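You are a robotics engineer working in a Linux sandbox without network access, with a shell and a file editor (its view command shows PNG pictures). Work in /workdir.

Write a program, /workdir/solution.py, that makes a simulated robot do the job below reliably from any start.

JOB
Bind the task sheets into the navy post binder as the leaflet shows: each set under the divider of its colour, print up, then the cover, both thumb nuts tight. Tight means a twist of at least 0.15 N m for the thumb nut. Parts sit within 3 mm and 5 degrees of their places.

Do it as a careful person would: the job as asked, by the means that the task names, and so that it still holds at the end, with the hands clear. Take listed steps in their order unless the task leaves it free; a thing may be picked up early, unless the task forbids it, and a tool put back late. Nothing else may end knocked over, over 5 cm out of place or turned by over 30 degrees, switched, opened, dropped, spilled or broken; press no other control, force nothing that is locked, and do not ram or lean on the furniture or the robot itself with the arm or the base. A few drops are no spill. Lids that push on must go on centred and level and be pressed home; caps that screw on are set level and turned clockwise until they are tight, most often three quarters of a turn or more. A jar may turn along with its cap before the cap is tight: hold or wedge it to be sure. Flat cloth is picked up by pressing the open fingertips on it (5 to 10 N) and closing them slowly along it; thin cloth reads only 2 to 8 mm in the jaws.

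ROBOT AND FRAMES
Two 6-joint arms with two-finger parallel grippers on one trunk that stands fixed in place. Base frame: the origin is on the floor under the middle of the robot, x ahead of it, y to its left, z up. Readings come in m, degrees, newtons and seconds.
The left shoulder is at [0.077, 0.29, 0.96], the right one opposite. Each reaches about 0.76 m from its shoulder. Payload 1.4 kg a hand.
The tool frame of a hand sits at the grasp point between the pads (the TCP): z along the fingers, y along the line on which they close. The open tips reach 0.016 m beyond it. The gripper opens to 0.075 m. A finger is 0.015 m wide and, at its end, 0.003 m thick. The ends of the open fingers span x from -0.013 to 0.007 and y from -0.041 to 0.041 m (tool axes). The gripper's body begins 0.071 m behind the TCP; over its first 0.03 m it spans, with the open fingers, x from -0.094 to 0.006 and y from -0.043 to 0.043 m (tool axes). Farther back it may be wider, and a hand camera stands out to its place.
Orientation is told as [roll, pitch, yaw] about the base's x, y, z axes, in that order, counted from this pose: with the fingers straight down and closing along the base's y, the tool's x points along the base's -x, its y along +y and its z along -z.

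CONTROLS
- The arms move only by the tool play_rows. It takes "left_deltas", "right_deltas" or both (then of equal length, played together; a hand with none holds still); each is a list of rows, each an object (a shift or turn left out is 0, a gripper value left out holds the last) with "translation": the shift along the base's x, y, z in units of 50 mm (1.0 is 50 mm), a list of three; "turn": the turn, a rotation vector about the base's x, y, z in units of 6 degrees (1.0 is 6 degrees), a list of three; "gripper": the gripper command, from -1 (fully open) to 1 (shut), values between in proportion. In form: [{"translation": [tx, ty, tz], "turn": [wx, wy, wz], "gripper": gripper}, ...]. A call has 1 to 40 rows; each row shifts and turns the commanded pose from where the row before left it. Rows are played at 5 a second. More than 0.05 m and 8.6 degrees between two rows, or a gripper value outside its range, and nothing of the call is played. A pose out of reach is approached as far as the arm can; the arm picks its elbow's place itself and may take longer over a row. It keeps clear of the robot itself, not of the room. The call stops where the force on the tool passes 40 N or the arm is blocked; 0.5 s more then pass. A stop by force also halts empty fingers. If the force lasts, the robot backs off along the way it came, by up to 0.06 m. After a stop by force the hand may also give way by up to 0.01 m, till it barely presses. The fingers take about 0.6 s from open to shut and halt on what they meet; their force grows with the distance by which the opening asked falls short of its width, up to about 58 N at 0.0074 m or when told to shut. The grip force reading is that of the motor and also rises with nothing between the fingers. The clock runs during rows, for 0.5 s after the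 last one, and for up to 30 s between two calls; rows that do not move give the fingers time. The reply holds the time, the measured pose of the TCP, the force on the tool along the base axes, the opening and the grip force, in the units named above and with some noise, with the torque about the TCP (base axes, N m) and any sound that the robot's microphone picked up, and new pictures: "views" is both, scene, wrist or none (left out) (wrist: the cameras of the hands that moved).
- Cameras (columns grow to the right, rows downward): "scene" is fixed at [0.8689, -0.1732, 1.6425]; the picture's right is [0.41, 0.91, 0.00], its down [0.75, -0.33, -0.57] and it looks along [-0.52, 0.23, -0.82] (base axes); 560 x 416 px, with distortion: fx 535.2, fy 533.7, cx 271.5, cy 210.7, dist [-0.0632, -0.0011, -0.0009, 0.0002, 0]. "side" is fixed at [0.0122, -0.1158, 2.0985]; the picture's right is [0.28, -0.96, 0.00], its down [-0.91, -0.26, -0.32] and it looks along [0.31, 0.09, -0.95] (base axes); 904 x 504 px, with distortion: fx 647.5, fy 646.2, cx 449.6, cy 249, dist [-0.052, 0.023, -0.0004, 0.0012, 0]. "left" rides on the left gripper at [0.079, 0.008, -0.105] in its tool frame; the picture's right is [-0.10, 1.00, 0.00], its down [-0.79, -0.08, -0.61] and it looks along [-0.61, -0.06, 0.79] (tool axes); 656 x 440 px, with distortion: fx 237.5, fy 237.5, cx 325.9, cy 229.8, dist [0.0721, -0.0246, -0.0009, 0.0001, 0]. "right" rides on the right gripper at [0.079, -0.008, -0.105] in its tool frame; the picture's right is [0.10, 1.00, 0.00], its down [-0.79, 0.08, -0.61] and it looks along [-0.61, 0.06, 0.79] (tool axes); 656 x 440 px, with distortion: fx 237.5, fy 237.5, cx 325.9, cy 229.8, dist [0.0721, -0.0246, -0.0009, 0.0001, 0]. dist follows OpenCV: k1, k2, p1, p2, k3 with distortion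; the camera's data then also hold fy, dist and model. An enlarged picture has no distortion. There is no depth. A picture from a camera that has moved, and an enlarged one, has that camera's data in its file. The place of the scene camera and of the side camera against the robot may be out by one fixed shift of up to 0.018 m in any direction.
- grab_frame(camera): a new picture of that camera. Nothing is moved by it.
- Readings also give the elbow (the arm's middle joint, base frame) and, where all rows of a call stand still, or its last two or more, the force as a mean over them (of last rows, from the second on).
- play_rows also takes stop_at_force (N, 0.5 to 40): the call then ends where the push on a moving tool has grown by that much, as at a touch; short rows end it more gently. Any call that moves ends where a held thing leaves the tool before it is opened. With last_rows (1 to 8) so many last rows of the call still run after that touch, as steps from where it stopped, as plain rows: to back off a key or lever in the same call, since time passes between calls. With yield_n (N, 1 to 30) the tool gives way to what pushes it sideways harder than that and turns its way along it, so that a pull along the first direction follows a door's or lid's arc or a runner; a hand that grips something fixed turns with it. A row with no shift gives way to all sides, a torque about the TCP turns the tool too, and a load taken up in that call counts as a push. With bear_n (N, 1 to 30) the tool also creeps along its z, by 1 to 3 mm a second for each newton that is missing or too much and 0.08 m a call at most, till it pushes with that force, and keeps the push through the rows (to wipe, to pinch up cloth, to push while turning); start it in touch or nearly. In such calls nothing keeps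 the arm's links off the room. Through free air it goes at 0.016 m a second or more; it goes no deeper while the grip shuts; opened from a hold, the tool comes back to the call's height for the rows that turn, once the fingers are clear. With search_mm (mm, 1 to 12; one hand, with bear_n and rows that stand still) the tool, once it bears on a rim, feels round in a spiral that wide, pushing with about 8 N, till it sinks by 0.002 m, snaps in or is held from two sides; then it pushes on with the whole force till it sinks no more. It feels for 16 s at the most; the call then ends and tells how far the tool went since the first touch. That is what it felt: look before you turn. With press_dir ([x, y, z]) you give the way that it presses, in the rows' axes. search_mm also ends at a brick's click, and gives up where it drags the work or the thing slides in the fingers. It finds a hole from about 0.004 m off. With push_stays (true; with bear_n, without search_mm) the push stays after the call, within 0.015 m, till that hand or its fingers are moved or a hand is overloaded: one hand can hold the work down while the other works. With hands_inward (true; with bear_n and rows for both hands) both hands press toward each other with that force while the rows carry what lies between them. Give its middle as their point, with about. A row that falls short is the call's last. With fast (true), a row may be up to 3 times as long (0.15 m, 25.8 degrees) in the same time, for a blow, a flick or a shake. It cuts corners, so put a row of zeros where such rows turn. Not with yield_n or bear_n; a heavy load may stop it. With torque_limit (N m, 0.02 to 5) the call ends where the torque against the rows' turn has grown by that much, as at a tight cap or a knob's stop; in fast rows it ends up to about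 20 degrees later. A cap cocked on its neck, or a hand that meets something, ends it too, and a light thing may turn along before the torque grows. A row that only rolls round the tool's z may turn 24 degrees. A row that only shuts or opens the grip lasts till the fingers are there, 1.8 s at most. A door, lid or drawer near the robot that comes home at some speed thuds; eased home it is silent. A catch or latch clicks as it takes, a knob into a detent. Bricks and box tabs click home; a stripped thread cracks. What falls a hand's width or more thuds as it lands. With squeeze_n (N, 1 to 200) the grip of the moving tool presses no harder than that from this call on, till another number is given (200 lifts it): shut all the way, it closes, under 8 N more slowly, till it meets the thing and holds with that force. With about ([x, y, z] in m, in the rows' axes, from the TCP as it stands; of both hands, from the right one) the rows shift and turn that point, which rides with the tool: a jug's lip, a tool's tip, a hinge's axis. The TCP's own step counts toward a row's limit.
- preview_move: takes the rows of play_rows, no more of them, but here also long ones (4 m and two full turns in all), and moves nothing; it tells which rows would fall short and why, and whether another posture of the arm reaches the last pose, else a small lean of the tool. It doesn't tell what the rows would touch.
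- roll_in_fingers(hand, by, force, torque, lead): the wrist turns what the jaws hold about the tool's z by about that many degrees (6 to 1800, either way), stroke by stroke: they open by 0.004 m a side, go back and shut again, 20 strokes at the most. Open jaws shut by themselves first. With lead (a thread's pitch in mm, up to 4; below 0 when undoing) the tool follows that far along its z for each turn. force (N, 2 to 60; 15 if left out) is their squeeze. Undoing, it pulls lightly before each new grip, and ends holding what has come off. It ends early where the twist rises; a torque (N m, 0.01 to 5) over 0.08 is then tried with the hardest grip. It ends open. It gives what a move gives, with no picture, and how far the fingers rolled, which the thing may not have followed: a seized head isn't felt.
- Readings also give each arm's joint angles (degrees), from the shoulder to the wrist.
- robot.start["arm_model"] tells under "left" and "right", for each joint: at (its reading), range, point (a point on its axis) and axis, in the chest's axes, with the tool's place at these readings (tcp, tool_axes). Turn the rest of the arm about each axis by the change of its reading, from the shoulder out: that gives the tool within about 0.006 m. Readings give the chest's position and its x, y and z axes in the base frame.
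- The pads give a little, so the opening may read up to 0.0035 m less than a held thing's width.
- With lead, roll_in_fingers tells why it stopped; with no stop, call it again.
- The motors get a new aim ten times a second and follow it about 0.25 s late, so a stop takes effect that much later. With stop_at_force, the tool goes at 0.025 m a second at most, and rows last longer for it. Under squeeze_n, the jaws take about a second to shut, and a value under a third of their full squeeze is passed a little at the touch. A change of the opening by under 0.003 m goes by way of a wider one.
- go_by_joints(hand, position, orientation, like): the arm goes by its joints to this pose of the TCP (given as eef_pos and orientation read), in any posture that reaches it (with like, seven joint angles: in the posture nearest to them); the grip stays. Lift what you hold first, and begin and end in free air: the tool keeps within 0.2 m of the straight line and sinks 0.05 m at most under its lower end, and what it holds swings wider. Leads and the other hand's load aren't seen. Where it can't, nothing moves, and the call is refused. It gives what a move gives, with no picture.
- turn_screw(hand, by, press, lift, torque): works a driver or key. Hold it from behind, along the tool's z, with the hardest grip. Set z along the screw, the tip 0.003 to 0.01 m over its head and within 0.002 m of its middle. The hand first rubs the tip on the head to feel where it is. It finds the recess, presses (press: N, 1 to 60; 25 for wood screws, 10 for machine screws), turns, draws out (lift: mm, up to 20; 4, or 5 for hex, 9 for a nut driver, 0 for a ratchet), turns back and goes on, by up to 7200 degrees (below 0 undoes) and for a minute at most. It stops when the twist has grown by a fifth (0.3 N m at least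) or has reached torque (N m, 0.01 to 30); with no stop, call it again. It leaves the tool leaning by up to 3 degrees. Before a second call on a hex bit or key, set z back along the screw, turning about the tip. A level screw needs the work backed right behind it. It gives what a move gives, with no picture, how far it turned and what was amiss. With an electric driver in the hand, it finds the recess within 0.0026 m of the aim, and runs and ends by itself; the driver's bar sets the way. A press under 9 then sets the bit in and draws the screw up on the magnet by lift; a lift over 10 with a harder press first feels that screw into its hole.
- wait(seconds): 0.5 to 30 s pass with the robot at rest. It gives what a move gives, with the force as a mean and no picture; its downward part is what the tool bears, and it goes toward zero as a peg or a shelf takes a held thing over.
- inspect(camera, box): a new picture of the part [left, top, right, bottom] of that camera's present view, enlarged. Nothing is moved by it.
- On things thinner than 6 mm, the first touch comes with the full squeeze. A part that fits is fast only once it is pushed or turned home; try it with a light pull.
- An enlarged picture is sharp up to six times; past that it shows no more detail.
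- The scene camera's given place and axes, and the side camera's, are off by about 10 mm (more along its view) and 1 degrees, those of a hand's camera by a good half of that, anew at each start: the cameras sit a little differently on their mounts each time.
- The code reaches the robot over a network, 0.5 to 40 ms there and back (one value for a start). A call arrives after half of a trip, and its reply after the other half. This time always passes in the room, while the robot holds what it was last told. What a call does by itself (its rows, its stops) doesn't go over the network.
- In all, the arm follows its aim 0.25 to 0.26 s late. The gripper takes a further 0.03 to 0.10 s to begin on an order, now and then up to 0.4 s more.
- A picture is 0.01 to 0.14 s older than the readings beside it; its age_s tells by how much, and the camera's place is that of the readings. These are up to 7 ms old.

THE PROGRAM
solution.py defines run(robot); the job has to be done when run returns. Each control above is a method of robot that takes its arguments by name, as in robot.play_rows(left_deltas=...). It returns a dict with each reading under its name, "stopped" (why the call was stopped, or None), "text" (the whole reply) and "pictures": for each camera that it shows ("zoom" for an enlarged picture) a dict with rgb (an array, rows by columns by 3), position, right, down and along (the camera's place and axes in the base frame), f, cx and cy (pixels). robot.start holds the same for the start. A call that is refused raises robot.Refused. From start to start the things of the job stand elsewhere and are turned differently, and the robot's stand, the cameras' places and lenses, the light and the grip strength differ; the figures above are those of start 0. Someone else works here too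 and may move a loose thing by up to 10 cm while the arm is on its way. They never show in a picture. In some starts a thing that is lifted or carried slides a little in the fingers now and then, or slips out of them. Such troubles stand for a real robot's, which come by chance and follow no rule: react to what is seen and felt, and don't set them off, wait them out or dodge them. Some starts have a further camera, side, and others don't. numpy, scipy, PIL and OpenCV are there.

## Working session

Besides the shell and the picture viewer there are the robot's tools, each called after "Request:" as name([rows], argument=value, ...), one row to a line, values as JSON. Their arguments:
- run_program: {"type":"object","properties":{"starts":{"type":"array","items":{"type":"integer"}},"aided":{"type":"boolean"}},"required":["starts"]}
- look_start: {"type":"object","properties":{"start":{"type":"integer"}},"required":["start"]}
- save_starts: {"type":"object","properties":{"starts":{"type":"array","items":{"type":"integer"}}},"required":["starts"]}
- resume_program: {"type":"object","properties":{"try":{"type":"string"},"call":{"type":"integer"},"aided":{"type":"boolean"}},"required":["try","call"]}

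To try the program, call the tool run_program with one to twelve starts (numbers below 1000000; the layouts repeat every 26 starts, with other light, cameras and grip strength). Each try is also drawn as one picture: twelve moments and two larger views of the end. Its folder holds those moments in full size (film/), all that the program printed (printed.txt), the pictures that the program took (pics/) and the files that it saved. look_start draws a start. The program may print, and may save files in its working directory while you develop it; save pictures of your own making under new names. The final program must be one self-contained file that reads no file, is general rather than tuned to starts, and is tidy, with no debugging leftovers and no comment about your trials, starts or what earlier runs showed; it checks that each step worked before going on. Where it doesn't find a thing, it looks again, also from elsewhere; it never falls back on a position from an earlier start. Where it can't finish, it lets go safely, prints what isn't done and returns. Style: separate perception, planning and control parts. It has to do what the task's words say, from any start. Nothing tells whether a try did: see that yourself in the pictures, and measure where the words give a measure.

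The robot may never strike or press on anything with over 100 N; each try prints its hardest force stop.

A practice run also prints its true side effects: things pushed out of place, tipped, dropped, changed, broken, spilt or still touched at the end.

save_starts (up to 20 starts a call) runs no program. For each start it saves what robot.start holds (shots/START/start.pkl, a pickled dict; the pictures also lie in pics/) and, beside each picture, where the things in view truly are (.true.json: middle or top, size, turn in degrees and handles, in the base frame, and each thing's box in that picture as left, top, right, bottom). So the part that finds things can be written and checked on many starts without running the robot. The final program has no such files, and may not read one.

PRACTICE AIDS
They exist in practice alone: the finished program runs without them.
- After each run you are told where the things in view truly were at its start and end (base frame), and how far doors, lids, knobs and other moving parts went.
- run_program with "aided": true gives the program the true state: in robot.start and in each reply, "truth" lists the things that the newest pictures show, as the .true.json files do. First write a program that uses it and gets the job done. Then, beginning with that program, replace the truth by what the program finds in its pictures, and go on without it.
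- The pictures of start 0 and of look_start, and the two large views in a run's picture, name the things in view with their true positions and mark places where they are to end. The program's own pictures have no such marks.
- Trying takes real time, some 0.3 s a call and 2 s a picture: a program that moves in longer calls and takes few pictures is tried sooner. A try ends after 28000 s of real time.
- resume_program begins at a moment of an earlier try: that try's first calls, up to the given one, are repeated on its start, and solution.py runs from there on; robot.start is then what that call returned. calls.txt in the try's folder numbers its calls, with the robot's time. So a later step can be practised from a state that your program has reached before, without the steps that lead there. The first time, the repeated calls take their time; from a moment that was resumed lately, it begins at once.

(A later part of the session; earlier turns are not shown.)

Request:
run_program(starts=[169,155,168,164,148,149,150,151,152,153,154,156])

```text
start 169: the program ran to its end; ended at 1017 s after 675 calls; force stops 0; side effects: none; picture: runs/038_start169/film.png
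truly, at the start (base frame, m): navy post binder middle [0.435, 0.371, 0.767], turned 163.0 degrees; yellow task sheet set middle [0.442, -0.009, 0.83], turned -93.0 degrees; yellow divider middle [0.445, -0.1, 0.837], turned 91.0 degrees; pink task sheet set middle [0.444, -0.07, 0.83], turned -93.0 degrees; pink divider middle [0.44, 0.086, 0.837], turned 91.0 degrees; blue task sheet set middle [0.441, 0.053, 0.83], turned -93.0 degrees; blue divider middle [0.443, -0.038, 0.837], turned 91.0 degrees; navy binder cover middle [0.442, 0.022, 0.841], turned -92.0 degrees; thumb nut middle [0.417, 0.145, 0.763], turned 177.0 degrees; thumb nut middle [0.347, 0.192, 0.757], turned -15.0 degrees; desk sorter middle [0.442, 0.014, 0.776], turned -89.0 degrees; highlighter cap middle [0.559, -0.261, 0.759], turned 178.0 degrees; binder leaflet middle [0.68, 0.255, 0.883], turned -90.0 degrees; highlighter middle [0.562, -0.213, 0.759], turned 177.0 degrees; marker pen cap middle [0.604, -0.251, 0.759], turned 2.0 degrees; glue stick cap middle [0.59, -0.04, 0.831], turned -90.0 degrees
truly, at the end (base frame, m): navy post binder middle [0.413, 0.423, 0.767], turned -108.0 degrees; yellow task sheet set middle [0.413, 0.427, 0.756], turned -108.0 degrees; yellow divider middle [0.411, 0.421, 0.759], turned -108.0 degrees; pink task sheet set middle [0.413, 0.427, 0.763], turned -108.0 degrees; navy binder cover middle [0.412, 0.423, 0.775], turned -108.0 degrees; thumb nut middle [0.396, 0.499, 0.783], turned -135.0 degrees; thumb nut middle [0.472, 0.474, 0.783], turned 50.0 degrees; highlighter cap middle [0.559, -0.261, 0.759], turned 178.0 degrees; highlighter middle [0.562, -0.213, 0.759], turned 177.0 degrees; marker pen cap middle [0.604, -0.251, 0.759], turned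 2.0 degrees
truly, parts that move: stapler arm turns from 0 (shut) to 9 (open) degrees: -0 at the start, -0 to -0 on the way, -0 at the end
Trying again: the blue divider does not go onto the posts.
Trying again: the blue divider does not go onto the posts.
The binder is complete.
calls 675 clock 1017.0

start 155: the program ran to its end; ended at 872 s after 537 calls; force stops 0; side effects: none; picture: runs/038_start155/film.png
truly, at the start (base frame, m): navy post binder middle [0.377, 0.227, 0.767], turned -94.0 degrees; yellow task sheet set middle [0.383, -0.047, 0.83], turned -86.0 degrees; yellow divider middle [0.39, -0.139, 0.837], turned 94.0 degrees; pink task sheet set middle [0.388, -0.109, 0.83], turned -86.0 degrees; pink divider middle [0.377, 0.047, 0.837], turned 94.0 degrees; blue task sheet set middle [0.379, 0.015, 0.83], turned -86.0 degrees; blue divider middle [0.385, -0.077, 0.837], turned 94.0 degrees; navy binder cover middle [0.381, -0.016, 0.841], turned -86.0 degrees; thumb nut middle [0.244, 0.089, 0.757], turned 158.0 degrees; thumb nut middle [0.363, -0.226, 0.757], turned -176.0 degrees; highlighter cap middle [0.51, -0.311, 0.759], turned 178.0 degrees; binder leaflet middle [0.63, 0.205, 0.883], turned -90.0 degrees; desk sorter middle [0.382, -0.024, 0.776], turned -86.0 degrees; highlighter middle [0.512, -0.263, 0.759], turned 177.0 degrees; marker pen cap middle [0.554, -0.301, 0.759], turned 2.0 degrees; marker pen middle [0.552, -0.253, 0.759], turned 3.0 degrees
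truly, at the end (base frame, m): navy post binder middle [0.383, 0.429, 0.767], turned -105.0 degrees; yellow task sheet set middle [0.384, 0.433, 0.756], turned -105.0 degrees; yellow divider middle [0.382, 0.427, 0.759], turned -105.0 degrees; pink task sheet set middle [0.384, 0.434, 0.763], turned -105.0 degrees; pink divider middle [0.384, 0.427, 0.766], turned -104.0 degrees; navy binder cover middle [0.383, 0.429, 0.775], turned -105.0 degrees; thumb nut middle [0.439, 0.484, 0.783], turned -12.0 degrees; thumb nut middle [0.361, 0.504, 0.783], turned -62.0 degrees; highlighter cap middle [0.51, -0.311, 0.759], turned 178.0 degrees; highlighter middle [0.512, -0.263, 0.759], turned 177.0 degrees; marker pen cap middle [0.554, -0.301, 0.759], turned 2.0 degrees; marker pen middle [0.552, -0.253, 0.759], turned 3.0 degrees
truly, parts that move: stapler arm turns from 0 (shut) to 9 (open) degrees: -0 at the start, -0 to -0 on the way, -0 at the end
The binder is complete.
calls 537 clock 872.5

start 168: the program ran to its end; ended at 881 s after 552 calls; force stops 0; side effects: none; picture: runs/038_start168/film.png
truly, at the start (base frame, m): navy post binder middle [0.46, 0.259, 0.767], turned -165.0 degrees; yellow task sheet set middle [0.463, -0.084, 0.83], turned -102.0 degrees; yellow divider middle [0.456, -0.175, 0.837], turned 86.0 degrees; pink task sheet set middle [0.458, -0.146, 0.83], turned -102.0 degrees; pink divider middle [0.47, 0.01, 0.837], turned 86.0 degrees; blue task sheet set middle [0.467, -0.022, 0.83], turned -102.0 degrees; blue divider middle [0.46, -0.114, 0.837], turned 86.0 degrees; navy binder cover middle [0.465, -0.053, 0.841], turned -101.0 degrees; thumb nut middle [0.392, 0.074, 0.763], turned -17.0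 degrees; thumb nut middle [0.581, 0.069, 0.76], turned -114.0 degrees; desk sorter middle [0.464, -0.061, 0.776], turned -94.0 degrees; highlighter cap middle [0.61, -0.311, 0.759], turned 178.0 degrees; binder leaflet middle [0.72, 0.204, 0.883], turned -89.0 degrees; highlighter middle [0.612, -0.263, 0.759], turned 177.0 degrees; glue stick cap middle [0.64, -0.09, 0.831], turned -90.0 degrees
truly, at the end (base frame, m): navy post binder middle [0.442, 0.383, 0.767], turned -110.0 degrees; yellow task sheet set middle [0.444, 0.389, 0.756], turned -110.0 degrees; yellow divider middle [0.441, 0.382, 0.759], turned -110.0 degrees; pink divider middle [0.441, 0.381, 0.766], turned -110.0 degrees; navy binder cover middle [0.442, 0.383, 0.775], turned -110.0 degrees; thumb nut middle [0.503, 0.433, 0.783], turned 37.0 degrees; thumb nut middle [0.427, 0.46, 0.783], turned -112.0 degrees; highlighter cap middle [0.61, -0.311, 0.759], turned 178.0 degrees
truly, parts that move: stapler arm turns from 0 (shut) to 9 (open) degrees: -0 at the start, -0 to -0 on the way, -0 at the end
The binder is complete.
calls 552 clock 881.2

start 164: the program ran to its end; ended at 883 s after 593 calls; force stops 0; side effects: none; picture: runs/038_start164/film.png
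truly, at the start (base frame, m): navy post binder middle [0.462, 0.224, 0.767], turned 178.0 degrees; yellow task sheet set middle [0.47, -0.173, 0.83], turned -90.0 degrees; yellow divider middle [0.47, -0.265, 0.837], turned 90.0 degrees; pink task sheet set middle [0.47, -0.235, 0.83], turned -90.0 degrees; pink divider middle [0.47, -0.079, 0.837], turned 90.0 degrees; blue task sheet set middle [0.47, -0.111, 0.83], turned -90.0 degrees; blue divider middle [0.47, -0.203, 0.837], turned 90.0 degrees; navy binder cover middle [0.47, -0.142, 0.841], turned -90.0 degrees; thumb nut middle [0.578, 0.0, 0.757], turned -48.0 degrees; thumb nut middle [0.56, -0.359, 0.757], turned -91.0 degrees; desk sorter middle [0.47, -0.15, 0.776], turned -90.0 degrees; binder leaflet middle [0.715, 0.106, 0.883], turned -89.0 degrees; highlighter cap middle [0.609, -0.411, 0.759], turned 178.0 degrees; highlighter middle [0.612, -0.363, 0.759], turned 177.0 degrees
truly, at the end (base frame, m): navy post binder middle [0.466, 0.364, 0.767], turned -113.0 degrees; yellow task sheet set middle [0.468, 0.369, 0.756], turned -113.0 degrees; yellow divider middle [0.464, 0.362, 0.759], turned -113.0 degrees; pink task sheet set middle [0.467, 0.369, 0.763], turned -113.0 degrees; pink divider middle [0.464, 0.362, 0.766], turned -113.0 degrees; navy binder cover middle [0.465, 0.364, 0.775], turned -113.0 degrees; thumb nut middle [0.529, 0.41, 0.783], turned -31.0 degrees; thumb nut middle [0.455, 0.441, 0.783], turned -49.0 degrees; highlighter cap middle [0.609, -0.411, 0.759], turned 178.0 degrees; desk sorter middle [0.47, -0.15, 0.776], turned -90.0 degrees; highlighter middle [0.612, -0.363, 0.759], turned 177.0 degrees
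truly, parts that move: stapler arm turns from 0 (shut) to 9 (open) degrees: -0 at the start, -0 to -0 on the way, -0 at the end
The binder is complete.
calls 593 clock 883.4

start 148: the program ran to its end; ended at 913 s after 619 calls; force stops 0; side effects: none; picture: runs/038_start148/film.png
truly, at the start (base frame, m): navy post binder middle [0.489, 0.169, 0.767], turned 13.0 degrees; yellow task sheet set middle [0.47, -0.173, 0.83], turned -88.0 degrees; yellow divider middle [0.47, -0.265, 0.837], turned 90.0 degrees; pink task sheet set middle [0.47, -0.235, 0.83], turned -88.0 degrees; pink divider middle [0.47, -0.079, 0.837], turned 90.0 degrees; blue task sheet set middle [0.47, -0.111, 0.83], turned -88.0 degrees; blue divider middle [0.47, -0.203, 0.837], turned 90.0 degrees; navy binder cover middle [0.47, -0.142, 0.841], turned -88.0 degrees; thumb nut middle [0.564, -0.006, 0.759], turned -31.0 degrees; thumb nut middle [0.418, -0.322, 0.757], turned -140.0 degrees; desk sorter middle [0.47, -0.15, 0.776], turned -90.0 degrees; binder leaflet middle [0.721, 0.11, 0.883], turned -91.0 degrees; highlighter cap middle [0.609, -0.411, 0.759], turned 178.0 degrees
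truly, at the end (base frame, m): navy post binder middle [0.482, 0.362, 0.767], turned -76.0 degrees; yellow task sheet set middle [0.481, 0.366, 0.756], turned -76.0 degrees; yellow divider middle [0.482, 0.36, 0.759], turned -76.0 degrees; pink task sheet set middle [0.481, 0.366, 0.763], turned -76.0 degrees; pink divider middle [0.482, 0.36, 0.766], turned -76.0 degrees; blue task sheet set middle [0.481, 0.366, 0.769], turned -76.0 degrees; blue divider middle [0.482, 0.36, 0.772], turned -76.0 degrees; navy binder cover middle [0.482, 0.362, 0.775], turned -75.0 degrees; thumb nut middle [0.427, 0.417, 0.783], turned -20.0 degrees; thumb nut middle [0.504, 0.437, 0.783], turned 36.0 degrees; highlighter cap middle [0.609, -0.411, 0.759], turned 178.0 degrees; desk sorter middle [0.47, -0.15, 0.776], turned -90.0 degrees; highlighter middle [0.612, -0.363, 0.759], turned 177.0 degrees; marker pen cap middle [0.654, -0.401, 0.759], turned 2.0 degrees; marker pen middle [0.652, -0.353, 0.759], turned 3.0 degrees; glue stick cap middle [0.64, -0.19, 0.831], turned -90.0 degrees
truly, parts that move: stapler arm turns from 0 (shut) to 9 (open) degrees: -0 at the start, -0 to -0 on the way, -0 at the end
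Trying again: the thumb nut does not go onto its post.
The binder is complete.
calls 619 clock 913.1

start 149: the program ran to its end; ended at 890 s after 535 calls; force stops 0; side effects: none; picture: runs/038_start149/film.png
truly, at the start (base frame, m): navy post binder middle [0.446, 0.17, 0.767], turned 175.0 degrees; yellow task sheet set middle [0.47, -0.173, 0.83], turned -84.0 degrees; yellow divider middle [0.47, -0.265, 0.837], turned 90.0 degrees; pink task sheet set middle [0.47, -0.235, 0.83], turned -84.0 degrees; pink divider middle [0.47, -0.079, 0.837], turned 90.0 degrees; blue task sheet set middle [0.47, -0.111, 0.83], turned -84.0 degrees; blue divider middle [0.47, -0.203, 0.837], turned 90.0 degrees; navy binder cover middle [0.47, -0.142, 0.841], turned -85.0 degrees; thumb nut middle [0.565, -0.005, 0.758], turned -140.0 degrees; thumb nut middle [0.395, -0.331, 0.757], turned 23.0 degrees; desk sorter middle [0.47, -0.15, 0.776], turned -90.0 degrees; binder leaflet middle [0.714, 0.111, 0.883], turned -91.0 degrees; highlighter cap middle [0.609, -0.411, 0.759], turned 178.0 degrees; highlighter middle [0.612, -0.363, 0.759], turned 177.0 degrees
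truly, at the end (base frame, m): navy post binder middle [0.465, 0.364, 0.767], turned -114.0 degrees; yellow task sheet set middle [0.466, 0.368, 0.756], turned -115.0 degrees; yellow divider middle [0.463, 0.361, 0.759], turned -115.0 degrees; pink task sheet set middle [0.466, 0.368, 0.763], turned -115.0 degrees; pink divider middle [0.463, 0.362, 0.766], turned -114.0 degrees; blue task sheet set middle [0.466, 0.368, 0.769], turned -115.0 degrees; navy binder cover middle [0.464, 0.363, 0.775], turned -115.0 degrees; thumb nut middle [0.529, 0.408, 0.783], turned -1.0 degrees; thumb nut middle [0.456, 0.441, 0.783], turned 56.0 degrees; highlighter cap middle [0.609, -0.411, 0.759], turned 178.0 degrees; desk sorter middle [0.47, -0.15, 0.776], turned -90.0 degrees; highlighter middle [0.612, -0.363, 0.759], turned 177.0 degrees
truly, parts that move: stapler arm turns from 0 (shut) to 9 (open) degrees: -0 at the start, -0 to -0 on the way, -0 at the end
Trying again: the pink task sheet set slipped out of the fingers.
The binder is complete.
calls 535 clock 890.4

start 150: the program ran to its end; ended at 815 s after 509 calls; force stops 0; side effects: none; picture: runs/038_start150/film.png
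truly, at the start (base frame, m): navy post binder middle [0.477, 0.313, 0.767], turned -85.0 degrees; yellow task sheet set middle [0.454, -0.039, 0.83], turned -75.0 degrees; yellow divider middle [0.45, -0.131, 0.837], turned 87.0 degrees; pink task sheet set middle [0.451, -0.101, 0.83], turned -75.0 degrees; pink divider middle [0.458, 0.055, 0.837], turned 87.0 degrees; blue task sheet set middle [0.457, 0.022, 0.83], turned -75.0 degrees; blue divider middle [0.453, -0.069, 0.837], turned 87.0 degrees; navy binder cover middle [0.455, -0.008, 0.841], turned -76.0 degrees; thumb nut middle [0.563, 0.091, 0.763], turned 106.0 degrees; thumb nut middle [0.453, 0.177, 0.757], turned 116.0 degrees; desk sorter middle [0.455, -0.016, 0.776], turned -93.0 degrees; binder leaflet middle [0.713, 0.262, 0.883], turned -91.0 degrees; glue stick cap middle [0.64, -0.04, 0.831], turned -90.0 degrees; highlighter cap middle [0.61, -0.261, 0.759], turned 178.0 degrees; glue stick middle [0.64, -0.04, 0.793], turned -90.0 degrees; highlighter middle [0.612, -0.213, 0.759], turned 177.0 degrees
truly, at the end (base frame, m): navy post binder middle [0.438, 0.394, 0.767], turned -110.0 degrees; yellow task sheet set middle [0.439, 0.398, 0.756], turned -110.0 degrees; yellow divider middle [0.437, 0.392, 0.759], turned -110.0 degrees; pink task sheet set middle [0.439, 0.398, 0.763], turned -110.0 degrees; pink divider middle [0.436, 0.391, 0.766], turned -110.0 degrees; blue task sheet set middle [0.439, 0.398, 0.769], turned -110.0 degrees; blue divider middle [0.437, 0.391, 0.772], turned -110.0 degrees; navy binder cover middle [0.437, 0.393, 0.775], turned -110.0 degrees; thumb nut middle [0.424, 0.47, 0.783], turned 170.0 degrees; thumb nut middle [0.498, 0.442, 0.783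], turned 172.0 degrees
truly, parts that move: stapler arm turns from 0 (shut) to 9 (open) degrees: -0 at the start, -0 to -0 on the way, -0 at the end
Trying again: the navy binder cover slipped out of the fingers.
The binder is complete.
calls 509 clock 814.9

start 151: the program ran to its end; ended at 885 s after 556 calls; force stops 0; side effects: none; picture: runs/038_start151/film.png
truly, at the start (base frame, m): navy post binder middle [0.471, 0.121, 0.767], turned -56.0 degrees; yellow task sheet set middle [0.47, -0.223, 0.83], turned -96.0 degrees; yellow divider middle [0.47, -0.315, 0.837], turned 90.0 degrees; pink task sheet set middle [0.47, -0.285, 0.83], turned -96.0 degrees; pink divider middle [0.47, -0.129, 0.837], turned 90.0 degrees; blue task sheet set middle [0.47, -0.161, 0.83], turned -96.0 degrees; blue divider middle [0.47, -0.253, 0.837], turned 90.0 degrees; navy binder cover middle [0.47, -0.192, 0.841], turned -95.0 degrees; thumb nut middle [0.442, -0.414, 0.757], turned 56.0 degrees; thumb nut middle [0.361, -0.056, 0.758], turned -74.0 degrees; desk sorter middle [0.47, -0.2, 0.776], turned -90.0 degrees
truly, at the end (base frame, m): navy post binder middle [0.481, 0.318, 0.767], turned -77.0 degrees; yellow task sheet set middle [0.48, 0.322, 0.756], turned -77.0 degrees; yellow divider middle [0.482, 0.316, 0.759], turned -77.0 degrees; pink task sheet set middle [0.479, 0.323, 0.763], turned -77.0 degrees; pink divider middle [0.481, 0.316, 0.766], turned -77.0 degrees; navy binder cover middle [0.481, 0.318, 0.775], turned -77.0 degrees; thumb nut middle [0.427, 0.375, 0.783], turned 85.0 degrees; thumb nut middle [0.505, 0.393, 0.783], turned 29.0 degrees; desk sorter middle [0.47, -0.2, 0.776], turned -90.0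 degrees; highlighter cap middle [0.609, -0.461, 0.759], turned 178.0 degrees; highlighter middle [0.612, -0.413, 0.759], turned 177.0 degrees; glue stick cap middle [0.64, -0.24, 0.831], turned -90.0 degrees; marker pen middle [0.652, -0.403, 0.759], turned 3.0 degrees; marker pen cap middle [0.654, -0.451, 0.759], turned 2.0 degrees
truly, parts that move: stapler arm turns from 0 (shut) to 9 (open) degrees: -0 at the start, -0 to -0 on the way, -0 at the end
The binder is complete.
calls 556 clock 885.5

start 152: the program ran to its end; ended at 804 s after 497 calls; force stops 0; side effects: none; picture: runs/038_start152/film.png
truly, at the start (base frame, m): navy post binder middle [0.407, 0.129, 0.767], turned -96.0 degrees; yellow task sheet set middle [0.441, -0.149, 0.83], turned -76.0 degrees; yellow divider middle [0.438, -0.241, 0.837], turned 89.0 degrees; pink task sheet set middle [0.439, -0.211, 0.83], turned -76.0 degrees; pink divider middle [0.443, -0.055, 0.837], turned 89.0 degrees; blue task sheet set middle [0.442, -0.087, 0.83], turned -76.0 degrees; blue divider middle [0.44, -0.179, 0.837], turned 89.0 degrees; navy binder cover middle [0.442, -0.118, 0.841], turned -77.0 degrees; thumb nut middle [0.305, -0.078, 0.757], turned -54.0 degrees; thumb nut middle [0.531, -0.022, 0.763], turned -85.0 degrees; desk sorter middle [0.441, -0.126, 0.776], turned -91.0 degrees; glue stick cap middle [0.59, -0.19, 0.831], turned -90.0 degrees; glue stick middle [0.59, -0.19, 0.793], turned -90.0 degrees; highlighter middle [0.562, -0.363, 0.759], turned 177.0 degrees; marker pen middle [0.602, -0.353, 0.759], turned 3.0 degrees; binder leaflet middle [0.667, 0.119, 0.883], turned -91.0 degrees
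truly, at the end (base frame, m): navy post binder middle [0.426, 0.4, 0.767], turned -94.0 degrees; yellow task sheet set middle [0.426, 0.404, 0.756], turned -94.0 degrees; yellow divider middle [0.425, 0.397, 0.759], turned -94.0 degrees; pink task sheet set middle [0.426, 0.404, 0.763], turned -94.0 degrees; pink divider middle [0.425, 0.397, 0.766], turned -94.0 degrees; blue task sheet set middle [0.426, 0.404, 0.769], turned -94.0 degrees; blue divider middle [0.425, 0.397, 0.772], turned -94.0 degrees; navy binder cover middle [0.425, 0.399, 0.775], turned -94.0 degrees; thumb nut middle [0.471, 0.463, 0.783], turned 29.0 degrees; thumb nut middle [0.391, 0.47, 0.783], turned -31.0 degrees; highlighter cap middle [0.559, -0.411, 0.759], turned 178.0 degrees; highlighter middle [0.562, -0.363, 0.759], turned 177.0 degrees; marker pen cap middle [0.604, -0.401, 0.759], turned 2.0 degrees; marker pen middle [0.602, -0.353, 0.759], turned 3.0 degrees; glue stick cap middle [0.59, -0.19, 0.831], turned -90.0 degrees; desk sorter middle [0.441, -0.126, 0.776], turned -91.0 degrees
truly, parts that move: stapler arm turns from 0 (shut) to 9 (open) degrees: -0 at the start, -0 to -0 on the way, -0 at the end
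The binder is complete.
calls 497 clock 803.8

start 153: the program ran to its end; ended at 814 s after 512 calls; force stops 0; side effects: none; picture: runs/038_start153/film.png
truly, at the start (base frame, m): navy post binder middle [0.418, 0.257, 0.767], turned -65.0 degrees; yellow task sheet set middle [0.409, -0.092, 0.83], turned -88.0 degrees; yellow divider middle [0.413, -0.184, 0.837], turned 92.0 degrees; pink task sheet set middle [0.412, -0.154, 0.83], turned -88.0 degrees; pink divider middle [0.406, 0.002, 0.837], turned 92.0 degrees; blue task sheet set middle [0.407, -0.03, 0.83], turned -88.0 degrees; blue divider middle [0.41, -0.122, 0.837], turned 92.0 degrees; navy binder cover middle [0.408, -0.061, 0.841], turned -88.0 degrees; thumb nut middle [0.496, 0.102, 0.757], turned 3.0 degrees; thumb nut middle [0.321, 0.071, 0.76], turned -22.0 degrees; desk sorter middle [0.408, -0.069, 0.776], turned -88.0 degrees; binder leaflet middle [0.68, 0.205, 0.883], turned -90.0 degrees; highlighter cap middle [0.56, -0.311, 0.759], turned 178.0 degrees; glue stick cap middle [0.59, -0.09, 0.831], turned -90.0 degrees; highlighter middle [0.562, -0.263, 0.759], turned 177.0 degrees; marker pen cap middle [0.604, -0.301, 0.759], turned 2.0 degrees
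truly, at the end (base frame, m): navy post binder middle [0.432, 0.387, 0.767], turned -108.0 degrees; yellow task sheet set middle [0.433, 0.393, 0.756], turned -108.0 degrees; yellow divider middle [0.43, 0.385, 0.759], turned -108.0 degrees; pink task sheet set middle [0.433, 0.392, 0.763], turned -108.0 degrees; pink divider middle [0.431, 0.386, 0.766], turned -108.0 degrees; blue task sheet set middle [0.433, 0.393, 0.769], turned -108.0 degrees; blue divider middle [0.431, 0.385, 0.772], turned -108.0 degrees; navy binder cover middle [0.431, 0.387, 0.775], turned -108.0 degrees; thumb nut middle [0.414, 0.463, 0.783], turned 57.0 degrees; thumb nut middle [0.49, 0.439, 0.783], turned 90.0 degrees; highlighter cap middle [0.56, -0.311, 0.759], turned 178.0 degrees; highlighter middle [0.562, -0.263, 0.759], turned 177.0 degrees; marker pen cap middle [0.604, -0.301, 0.759], turned 2.0 degrees
truly, parts that move: stapler arm turns from 0 (shut) to 9 (open) degrees: -0 at the start, -0 to -0 on the way, -0 at the end
The binder is complete.
calls 512 clock 813.8

start 154: the program ran to its end; ended at 861 s after 519 calls; force stops 0; side effects: none; picture: runs/038_start154/film.png
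truly, at the start (base frame, m): navy post binder middle [0.427, 0.241, 0.767], turned -124.0 degrees; yellow task sheet set middle [0.447, -0.118, 0.83], turned -98.0 degrees; yellow divider middle [0.443, -0.21, 0.837], turned 88.0 degrees; pink task sheet set middle [0.444, -0.18, 0.83], turned -98.0 degrees; pink divider middle [0.45, -0.024, 0.837], turned 88.0 degrees; blue task sheet set middle [0.449, -0.056, 0.83], turned -98.0 degrees; blue divider middle [0.445, -0.148, 0.837], turned 88.0 degrees; navy binder cover middle [0.448, -0.087, 0.841], turned -97.0 degrees; thumb nut middle [0.34, 0.019, 0.76], turned -153.0 degrees; thumb nut middle [0.496, -0.284, 0.757], turned -73.0 degrees; desk sorter middle [0.447, -0.095, 0.776], turned -92.0 degrees; highlighter cap middle [0.559, -0.361, 0.759], turned 178.0 degrees; highlighter middle [0.562, -0.313, 0.759], turned 177.0 degrees; binder leaflet middle [0.68, 0.155, 0.883], turned -90.0 degrees; marker pen cap middle [0.604, -0.351, 0.759], turned 2.0 degrees; glue stick cap middle [0.59, -0.14, 0.831], turned -90.0 degrees
truly, at the end (base frame, m): navy post binder middle [0.423, 0.412, 0.767], turned -105.0 degrees; yellow task sheet set middle [0.423, 0.416, 0.756], turned -105.0 degrees; yellow divider middle [0.422, 0.409, 0.759], turned -105.0 degrees; pink task sheet set middle [0.423, 0.416, 0.763], turned -105.0 degrees; pink divider middle [0.422, 0.409, 0.766], turned -105.0 degrees; navy binder cover middle [0.422, 0.411, 0.775], turned -105.0 degrees; thumb nut middle [0.402, 0.487, 0.783], turned 72.0 degrees; thumb nut middle [0.479, 0.466, 0.783], turned -35.0 degrees; highlighter cap middle [0.559, -0.361, 0.759], turned 178.0 degrees; highlighter middle [0.562, -0.313, 0.759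], turned 177.0 degrees; marker pen cap middle [0.604, -0.351, 0.759], turned 2.0 degrees; marker pen middle [0.602, -0.303, 0.759], turned 3.0 degrees; desk sorter middle [0.447, -0.095, 0.776], turned -92.0 degrees
truly, parts that move: stapler arm turns from 0 (shut) to 9 (open) degrees: -0 at the start, -0 to -0 on the way, -0 at the end
The binder is complete.
calls 519 clock 860.6

start 156: the program ran to its end; ended at 860 s after 546 calls; force stops 0; side effects: none; picture: runs/038_start156/film.png
truly, at the start (base frame, m): navy post binder middle [0.425, 0.195, 0.767], turned 83.0 degrees; yellow task sheet set middle [0.42, -0.123, 0.83], turned -86.0 degrees; yellow divider middle [0.42, -0.215, 0.837], turned 90.0 degrees; pink task sheet set middle [0.42, -0.185, 0.83], turned -85.0 degrees; pink divider middle [0.42, -0.029, 0.837], turned 90.0 degrees; blue task sheet set middle [0.42, -0.061, 0.83], turned -89.0 degrees; blue divider middle [0.42, -0.153, 0.837], turned 90.0 degrees; navy binder cover middle [0.42, -0.092, 0.841], turned -85.0 degrees; thumb nut middle [0.507, 0.045, 0.758], turned 148.0 degrees; thumb nut middle [0.454, -0.306, 0.757], turned -38.0 degrees; desk sorter middle [0.42, -0.1, 0.776], turned -90.0 degrees; binder leaflet middle [0.68, 0.155, 0.883], turned -90.0 degrees; highlighter cap middle [0.559, -0.361, 0.759], turned 178.0 degrees; highlighter middle [0.562, -0.313, 0.759], turned 177.0 degrees; glue stick cap middle [0.59, -0.14, 0.831], turned -90.0 degrees; marker pen cap middle [0.604, -0.351, 0.759], turned 2.0 degrees
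truly, at the end (base frame, m): navy post binder middle [0.419, 0.404, 0.767], turned -92.0 degrees; yellow divider middle [0.418, 0.401, 0.759], turned -92.0 degrees; pink divider middle [0.418, 0.401, 0.766], turned -92.0 degrees; navy binder cover middle [0.418, 0.403, 0.775], turned -92.0 degrees; thumb nut middle [0.461, 0.469, 0.783], turned -64.0 degrees; thumb nut middle [0.381, 0.472, 0.783], turned -8.0 degrees; highlighter cap middle [0.559, -0.361, 0.759], turned 178.0 degrees; highlighter middle [0.562, -0.313, 0.759], turned 177.0 degrees; marker pen cap middle [0.604, -0.351, 0.759], turned 2.0 degrees; marker pen middle [0.602, -0.303, 0.759], turned 3.0 degrees; desk sorter middle [0.42, -0.1, 0.776], turned -90.0 degrees; glue stick cap middle [0.59, -0.14, 0.831], turned -90.0 degrees
truly, parts that move: stapler arm turns from 0 (shut) to 9 (open) degrees: -0 at the start, -0 to -0 on the way, -0 at the end
The binder is complete.
calls 546 clock 859.6
```

```bash
cd /workdir/runs; for r in 038_*; do echo "$r nudges $(grep -c '> nudge_stack' $r/log.txt) top $(grep -A6 '> top_sheet' $r/log.txt | grep -c '=') fails $(grep -c ' ! ' $r/log.txt) sounds $(grep -c SOUND $r/log.txt) clear $(grep -A3 '> clear_way' $r/log.txt | grep -c pick_nut)"; done; ls 038_start169
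```

```text
038_start148 nudges 0 top 7 fails 2 sounds 0 clear 0
038_start149 nudges 0 top 7 fails 2 sounds 0 clear 0
038_start150 nudges 0 top 7 fails 2 sounds 0 clear 0
038_start151 nudges 0 top 7 fails 0 sounds 0 clear 0
038_start152 nudges 0 top 7 fails 0 sounds 0 clear 0
038_start153 nudges 0 top 7 fails 0 sounds 0 clear 0
038_start154 nudges 0 top 7 fails 0 sounds 0 clear 0
038_start155 nudges 1 top 8 fails 0 sounds 0 clear 0
038_start156 nudges 0 top 7 fails 0 sounds 0 clear 0
038_start164 nudges 0 top 7 fails 0 sounds 0 clear 0
038_start168 nudges 1 top 8 fails 0 sounds 0 clear 0
038_start169 nudges 0 top 7 fails 4 sounds 0 clear 1
calls.txt
film
film.png
log.txt
m
pics
printed.txt
snap
solution.py
```

View /workdir/runs/038_start169/film.png

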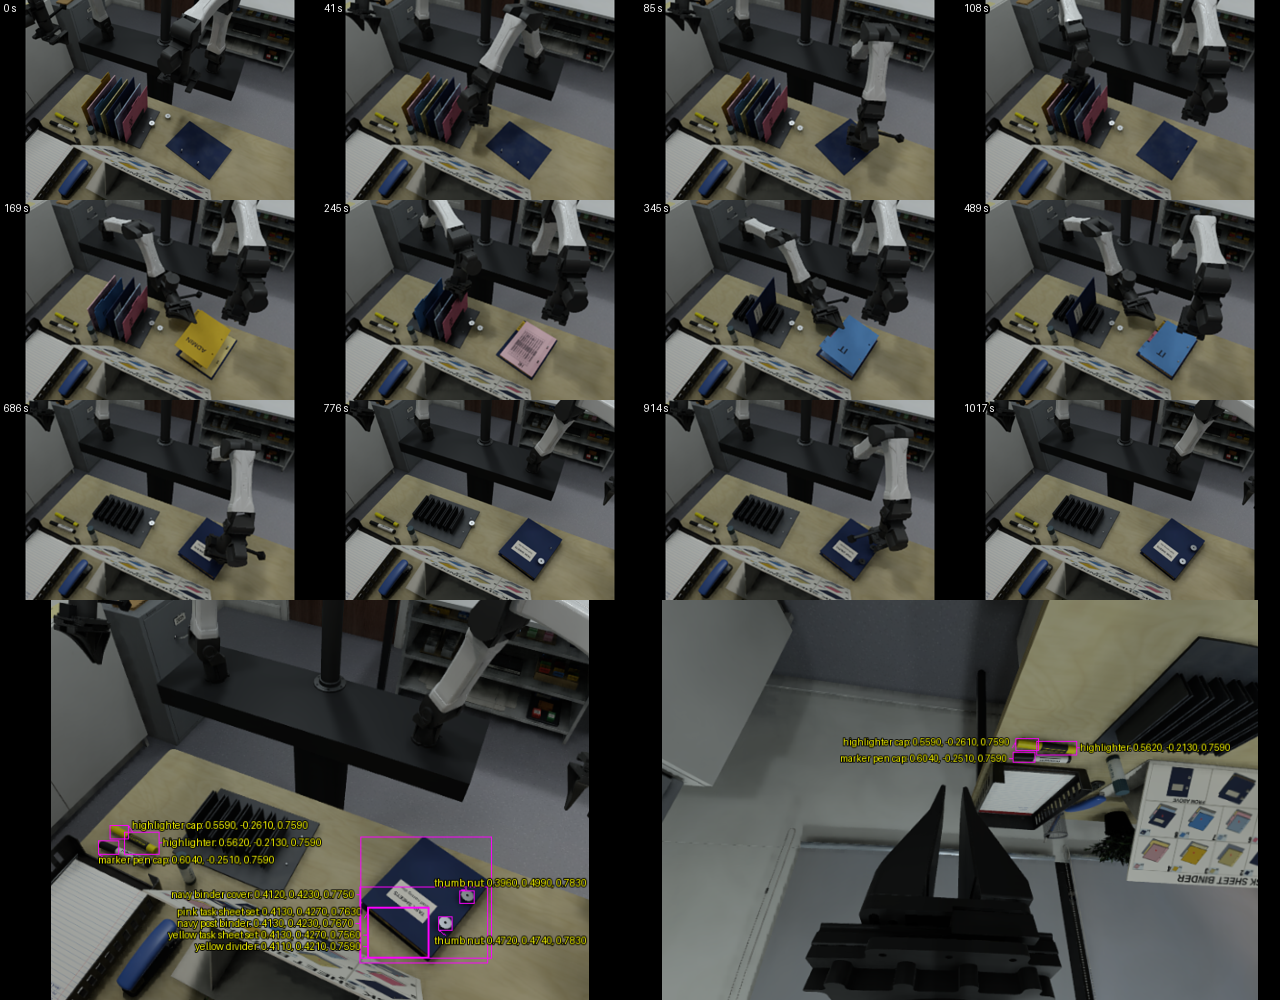

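```bash
cd /workdir/runs; awk '/bind_sheet blue divider/{f=1} f{print} /bind_sheet navy/{if(f)exit}' 038_start169/log.txt | cut -c1-170 | head -150
```

```text
 231  318.2  > bind_sheet blue divider
 231  318.2   > watch_posts
 231  318.2   > take_sheet blue divider
 234  325.5    m78 right sorter: True 0.81 0.80 509 d [ 0.9 -0.3 -1.   0.   0.1 -0.1]
 234  325.5    m79 right blue divider: True 0.82 0.80 326 d [ 0.2  0.2 -1.3 -0.1 -0.6 -0. ]
 236  328.7    > shut 0.0 0.004
 237  329.6     = True right 1.1 F 2
 238  333.8   > present_sheet blue divider
 238  333.8    > watch_posts
 241  341.7    m80 left blue divider: True 0.99 0.95 541 d [-1.4  4.3 -0.6  0.2  0.6 -0. ]
 241  341.7    m81 left blue task sheet set: True 1.00 1.00 216 d [ 0.  -0.1  0.  -0.1  0.1  0. ]
 241  341.7    m82 left binder: True 0.76 0.73 331 d [ 0.  -0.1  0.1  0.  -0.   0. ]
 241  341.7   > thread blue divider
 244  345.3    m83 left blue divider: True 0.92 0.88 542 d [ 0.1  1.2  0.3  0.  -0.2 -0. ]
 244  345.3    holes [[0.4, 0.5, 13.9], [0.1, 0.5, 14.1]] F [-3.2, -9.4, 3.8]
 245  346.3    holes [[0.4, 0.4, 10.4], [0.4, 0.4, 10.1]] F [2.2, 4.0, -2.0]
 246  347.1    holes [[0.3, -0.8, 7.3], [0.4, -0.8, 6.9]] F [-3.6, -7.3, 4.6]
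 247  347.8    holes [[-0.6, -0.1, 5.7], [-0.6, -0.1, 5.4]] F [-0.1, 0.6, 1.1]
 248  348.5    holes [[0.1, 0.6, 1.4], [0.2, 0.6, 1.3]] F [-0.7, -2.5, 1.9]
 249  349.2    holes [[-0.8, -0.6, 0.3], [-0.8, -0.6, 0.4]] F [-4.2, -9.3, 5.7]
 250  350.0    holes [[-0.0, 0.5, 1.4], [0.1, 0.5, 1.4]] F [1.5, 4.8, -3.1]
 251  350.7    holes [[-0.3, -0.2, 1.0], [-0.3, -0.2, 0.9]] F [-0.8, -2.8, 1.1]
 252  351.4    holes [[-0.1, 0.0, 0.6], [-0.0, 0.0, 0.5]] F [-4.1, -6.6, 4.0]
 253  352.1    holes [[-0.6, 0.9, 0.1], [-0.6, 0.9, 0.3]] F [-3.2, -7.3, 4.0]
 254  352.9    holes [[-0.4, -0.2, 0.2], [-0.4, -0.2, 0.3]] F [2.4, 6.2, -2.0]
 255  353.6    holes [[0.2, -0.5, -0.1], [0.2, -0.5, -0.2]] F [4.1, 5.7, -2.0]
 256  354.4    holes [[-0.1, -0.7, -0.1], [-0.1, -0.7, -0.3]] F [3.0, 4.3, -1.7]
 257  355.1    holes [[0.0, 0.8, -0.8], [0.1, 0.8, -1.0]] F [-3.4, -7.5, 4.9]
 258  355.9    holes [[0.0, 0.8, -0.8], [0.1, 0.8, -1.0]] F [-0.1, -0.6, 0.2]
 259  356.6    holes [[-0.9, -0.6, -1.2], [-1.0, -0.6, -1.3]] F [1.3, 1.6, 0.0]
 260  357.3    holes [[0.1, 0.2, -0.9], [0.2, 0.2, -1.0]] F [2.4, 7.0, -3.1]
 261  358.1    holes [[0.8, -0.4, -2.0], [0.8, -0.4, -2.1]] F [-3.3, -6.9, 5.5]
 263  358.1    m84 left blue divider: True 0.95 0.93 517 d [-6.8 -7.1  2.7 -0.1  0.8  3.3]
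 263  358.1    holes [[-4.0, -7.5, 0.2], [-8.5, -7.6, -0.6]] F [-3.3, -6.9, 5.5]
 264  359.7    ! the blue divider does not go onto the posts
 264  359.7   ! the blue divider does not go onto the posts
 264  359.7  PRINT Trying again: the blue divider does not go onto the posts.
 264  359.7  > back_off
 265  361.0  snap bind_sheet
 265  361.0  > bind_sheet blue divider
 265  361.0   > present_sheet blue divider
 265  361.0    > watch_posts
 268  362.4    m85 left blue divider: True 0.95 0.91 501 d [-1.6 -2.6 -3.4  0.2 -0.9  0.4]
 268  362.4    m86 left blue task sheet set: True 1.00 1.00 214 d [ 0.1 -0.2  0.2 -0.1  0.1  0.1]
 268  362.4    m87 left binder: True 0.79 0.74 331 d [ 0.  -0.1  0.1  0.  -0.  -0. ]
 268  362.4   > thread blue divider
 271  366.0    m88 left blue divider: True 0.95 0.91 532 d [-6.  -9.9  0.7  0.   0.1  4.4]
 271  366.0    holes [[-3.8, -7.2, 19.0], [-9.0, -7.3, 19.0]] F [-2.5, -8.1, 3.7]
 272  367.5    holes [[0.1, -0.7, 10.2], [-1.0, -0.8, 10.0]] F [-1.1, -4.0, 0.5]
 273  368.2    holes [[-0.2, -1.1, 11.2], [-0.7, -1.1, 11.0]] F [-3.8, -8.4, 4.0]
 274  368.9    holes [[0.8, -0.1, 8.1], [0.9, -0.1, 8.0]] F [-2.8, -8.2, 4.5]
 275  369.7    holes [[0.9, 0.7, 4.8], [1.1, 0.7, 4.6]] F [-2.6, -8.1, 3.4]
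 276  370.4    holes [[0.3, 2.0, 3.3], [0.6, 2.0, 3.3]] F [-2.7, -7.1, 3.3]
 277  371.1    holes [[0.0, 0.7, 3.5], [0.3, 0.7, 3.4]] F [-1.0, -5.6, 2.2]
 278  371.8    holes [[0.0, 0.7, 3.5], [0.3, 0.7, 3.4]] F [-1.4, -5.8, 2.6]
 279  372.8    holes [[-0.4, -0.5, 1.3], [-0.7, -0.5, 1.5]] F [-3.8, -10.0, 4.7]
 280  373.5    holes [[-0.1, 0.9, 0.5], [-0.2, 0.9, 0.6]] F [0.3, 0.8, 1.4]
 281  374.2    holes [[-0.2, -0.6, 0.5], [-0.4, -0.6, 0.5]] F [1.4, 1.4, -1.1]
 282  374.9    holes [[-0.2, -0.9, -0.1], [-0.3, -0.9, -0.2]] F [-0.5, -2.2, 2.6]
 283  375.7    holes [[-0.0, -0.5, -0.0], [0.1, -0.5, 0.0]] F [-1.1, -1.5, 1.8]
 284  376.4    holes [[0.2, 0.8, -0.2], [0.4, 0.8, -0.2]] F [-0.1, 1.1, -1.7]
 285  377.1    holes [[0.0, 0.7, -0.9], [0.3, 0.7, -0.9]] F [-2.2, -7.0, 3.8]
 286  377.8    holes [[0.4, 0.8, -1.5], [0.6, 0.8, -1.5]] F [-3.1, -9.1, 3.9]
 287  378.6    holes [[0.3, 1.0, -1.1], [0.6, 1.0, -1.0]] F [-2.1, -5.9, 2.9]
 288  379.3    holes [[-0.0, 0.7, -0.9], [-0.0, 0.7, -1.1]] F [0.1, 0.1, -1.9]
 289  380.0    holes [[0.1, -0.3, -1.8], [0.2, -0.3, -2.0]] F [0.9, 0.8, 0.8]
 290  380.8    holes [[-0.5, 0.7, -2.4], [-0.4, 0.7, -2.5]] F [0.1, 1.9, 2.2]
 291  381.5    holes [[-0.6, -0.4, -3.6], [-0.5, -0.4, -3.9]] F [-3.1, -9.4, 6.4]
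 292  382.2    holes [[-0.7, -0.1, -3.5], [-0.6, -0.1, -3.6]] F [-2.5, -5.8, 4.2]
 294  382.2    m89 left blue divider: True 0.98 0.94 526 d [-2.2 -3.6  4.  -0.2  1.1  0.6]
 294  382.2    holes [[-3.0, -3.7, 0.3], [-3.8, -3.7, -0.1]] F [-2.5, -5.8, 4.2]
 295  383.8    ! the blue divider does not go onto the posts
 295  383.8   ! the blue divider does not go onto the posts
 295  383.8  PRINT Trying again: the blue divider does not go onto the posts.
 295  383.8  > back_off
 296  385.2  snap bind_sheet
 296  385.2  > bind_sheet blue divider
 296  385.2   > present_sheet blue divider
 296  385.2    > see_binder_afresh
 297  391.9     > look_at left [0.432, 0.397, 0.75]
 298  394.7      = True 
 298  394.7     > find left binder
 298  394.7      > find_binder left
 299  394.7       spot left binder 0.78 [433.8 401.2 750.    0.    0.   78.8]
 299  394.7       m90 left blue task sheet set: False 0.79 0.79 184 d [ 5.   7.4 -1.   0.3 -0.7 -4.1]
 299  394.7       m91 left binder: True 0.62 0.47 163 d [-4.2  7.4 -0.   0.5 -0.  -3.8]
 300  394.7       m92 left blue task sheet set: True 1.00 1.00 189 d [ 4.3  4.4 -0.5  0.3 -0.3 -4. ]
 300  394.7       m93 left binder: True 0.75 0.59 133 d [ 0.2 -0.9  0.4 -0.3  0.   0.1]
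 301  394.7       m94 left blue task sheet set: True 1.00 1.00 274 d [-0.4 -0.1 -0.1  0.2  0.1 -0. ]
 301  394.7       m95 left binder: True 0.79 0.74 285 d [ 0.2 -0.1  1.5 -0.2  0.5  0.1]
 301  394.7       = True 
 301  394.7     > look_at left [0.431, 0.395, 0.75]
 302  400.3      = True 
 302  400.3     > find left binder
 302  400.3      > find_binder left
 303  400.3       spot left binder 0.77 [ 435.   394.7  750.    -0.    -0.  -104.5]
 303  400.3       m96 left blue task sheet set: True 1.00 1.00 249 d [ 1.4 -2.9  0.5  0.   0.  -0.9]
 303  400.3       m97 left binder: True 1.00 0.99 144 d [ 0.1  0.2 -1.   0.1 -0.   0.1]
 304  400.3       m98 left blue task sheet set: True 0.90 0.90 239 d [ 8.2  5.3  0.7  0.2  0.4 -0.7]
 304  400.3       m99 left binder: False 0.63 0.62 75 d [-0.  -0.8 -0.2 -0.1  0.1 -0. ]
 304  400.3       m100 left blue task sheet set: True 1.00 1.00 330 d [-0.8  0.4  0.4 -0.1  0.1  0.1]
 304  400.3       m101 left binder: True 0.87 0.85 358 d [-0.1  0.3 -0.4  0.2 -0.2 -0.1]
 304  400.3       = True 
 304  400.3    > watch_posts
 304  400.3     > look_at left [0.454, 0.439, 0.78]
 305  403.2      = True 
 307  403.2     m102 left blue task sheet set: True 0.98 0.98 179 d [-0.3 -0.2  1.6 -0.1 -0.2 -0. ]
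 307  403.2     m103 left binder: True 0.90 0.89 404 d [ 0.2  0.3  0.1  0.1 -0.   0.1]
 310  410.4    m104 left blue divider: True 0.96 0.93 558 d [-4.7 -2.3 -2.5  0.2 -1.  -0.5]
 310  410.4    m105 left blue task sheet set: False 0.98 0.98 71 d [-0.6 -0.3 -0.1  0.  -0.   0.1]
 310  410.4    m106 left binder: True 0.88 0.86 374 d [-0.6 -0.2 -0.2  0.2 -0.   0.1]
 310  410.4    snap hand_over
 310  410.4    > hand_over blue divider right
 313  420.0     > look_at left [0.362, 0.052, 1.157]
 313  420.0      = False 
 317  431.7     > take_hold left blue divider .
 317  431.7      > shut 0.0 0.004
 318  433.1       = True left 1.4 F 2
 320  435.9    snap hand_over
 320  435.9    > hand_over blue divider left
 322  444.0     > look_at right [0.361, -0.052, 1.157]
 322  444.0      = False 
 325  454.3     > take_hold right blue divider .
 325  454.3      > shut 0.0 0.004
 326  455.2       = True right 1.1 F 2
 328  457.9    > watch_posts
 328  457.9     > look_at left [0.454, 0.438, 0.78]
 329  463.9      = True 
 331  463.9     m107 left blue task sheet set: True 1.00 1.00 339 d [-1.1 -2.7  0.6 -0.4  0.2  0.4]
 331  463.9     m108 left binder: True 0.85 0.82 355 d [-0.1  0.  -0.9  0.1 -0.2 -0. ]
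 334  470.9    m109 left blue divider: True 1.00 0.95 458 d [-2.1  6.7 -1.  -0.1  0.2 -2.4]
 334  470.9    m110 left blue task sheet set: True 1.00 1.00 231 d [ 0.2  0.1 -0.  -0.1  0.1 -0. ]
 334  470.9    m111 left binder: True 0.85 0.83 327 d [ 0.1  0.   0.3  0.1 -0.1 -0. ]
 334  470.9   > thread blue divider
 337  474.1    m112 left blue divider: True 0.96 0.93 469 d [ 1.   3.3 -0.4  0.1  0.  -0.3]
 337  474.1    holes [[0.2, 5.1, 15.8], [1.3, 5.1, 16.8]] F [-3.9, -8.0, 4.3]
 338  475.1    holes [[0.8, 0.3, 8.1], [0.8, 0.3, 8.6]] F [-2.7, -7.3, 2.5]
 339  475.8    holes [[0.6, -0.3, 8.0], [0.5, -0.3, 8.5]] F [-3.5, -9.0, 5.7]
 340  476.6    holes [[0.3, -0.6, 5.2], [0.2, -0.6, 5.2]] F [3.2, 5.7, 0.6]
 341  477.4    holes [[0.4, -1.1, 3.3], [0.3, -1.1, 3.2]] F [-3.8, -7.8, 4.9]
 342  478.1    holes [[0.1, 0.3, 3.6], [0.1, 0.3, 3.6]] F [-3.6, -7.2, 4.2]
 343  478.8    holes [[-0.1, 0.7, 1.0], [-0.1, 0.7, 0.9]] F [-3.1, -7.7, 4.6]
 344  479.6    holes [[-0.1, 0.2, -1.7], [-0.1, 0.2, -1.7]] F [-3.0, -6.5, 3.6]
 345  480.3    holes [[-0.5, -0.1, -4.4], [-0.4, -0.1, -4.4]] F [-3.5, -7.4, 3.1]
 346  481.0    holes [[0.2, 0.3, -6.3], [0.2, 0.3, -6.4]] F [-3.2, -5.0, 3.8]
 348  481.0    m113 left blue divider: True 0.97 0.94 405 d [ 0.3 -0.9 -0.5 -0.1 -0.   0.1]
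 348  481.0    holes [[0.5, -0.4, -6.7], [0.4, -0.4, -6.9]] F [-3.2, -5.0, 3.8]
 348  481.0   > release_sheet blue divider
 351  488.7   > flatten blue divider
 351  488.7    > watch_posts
```

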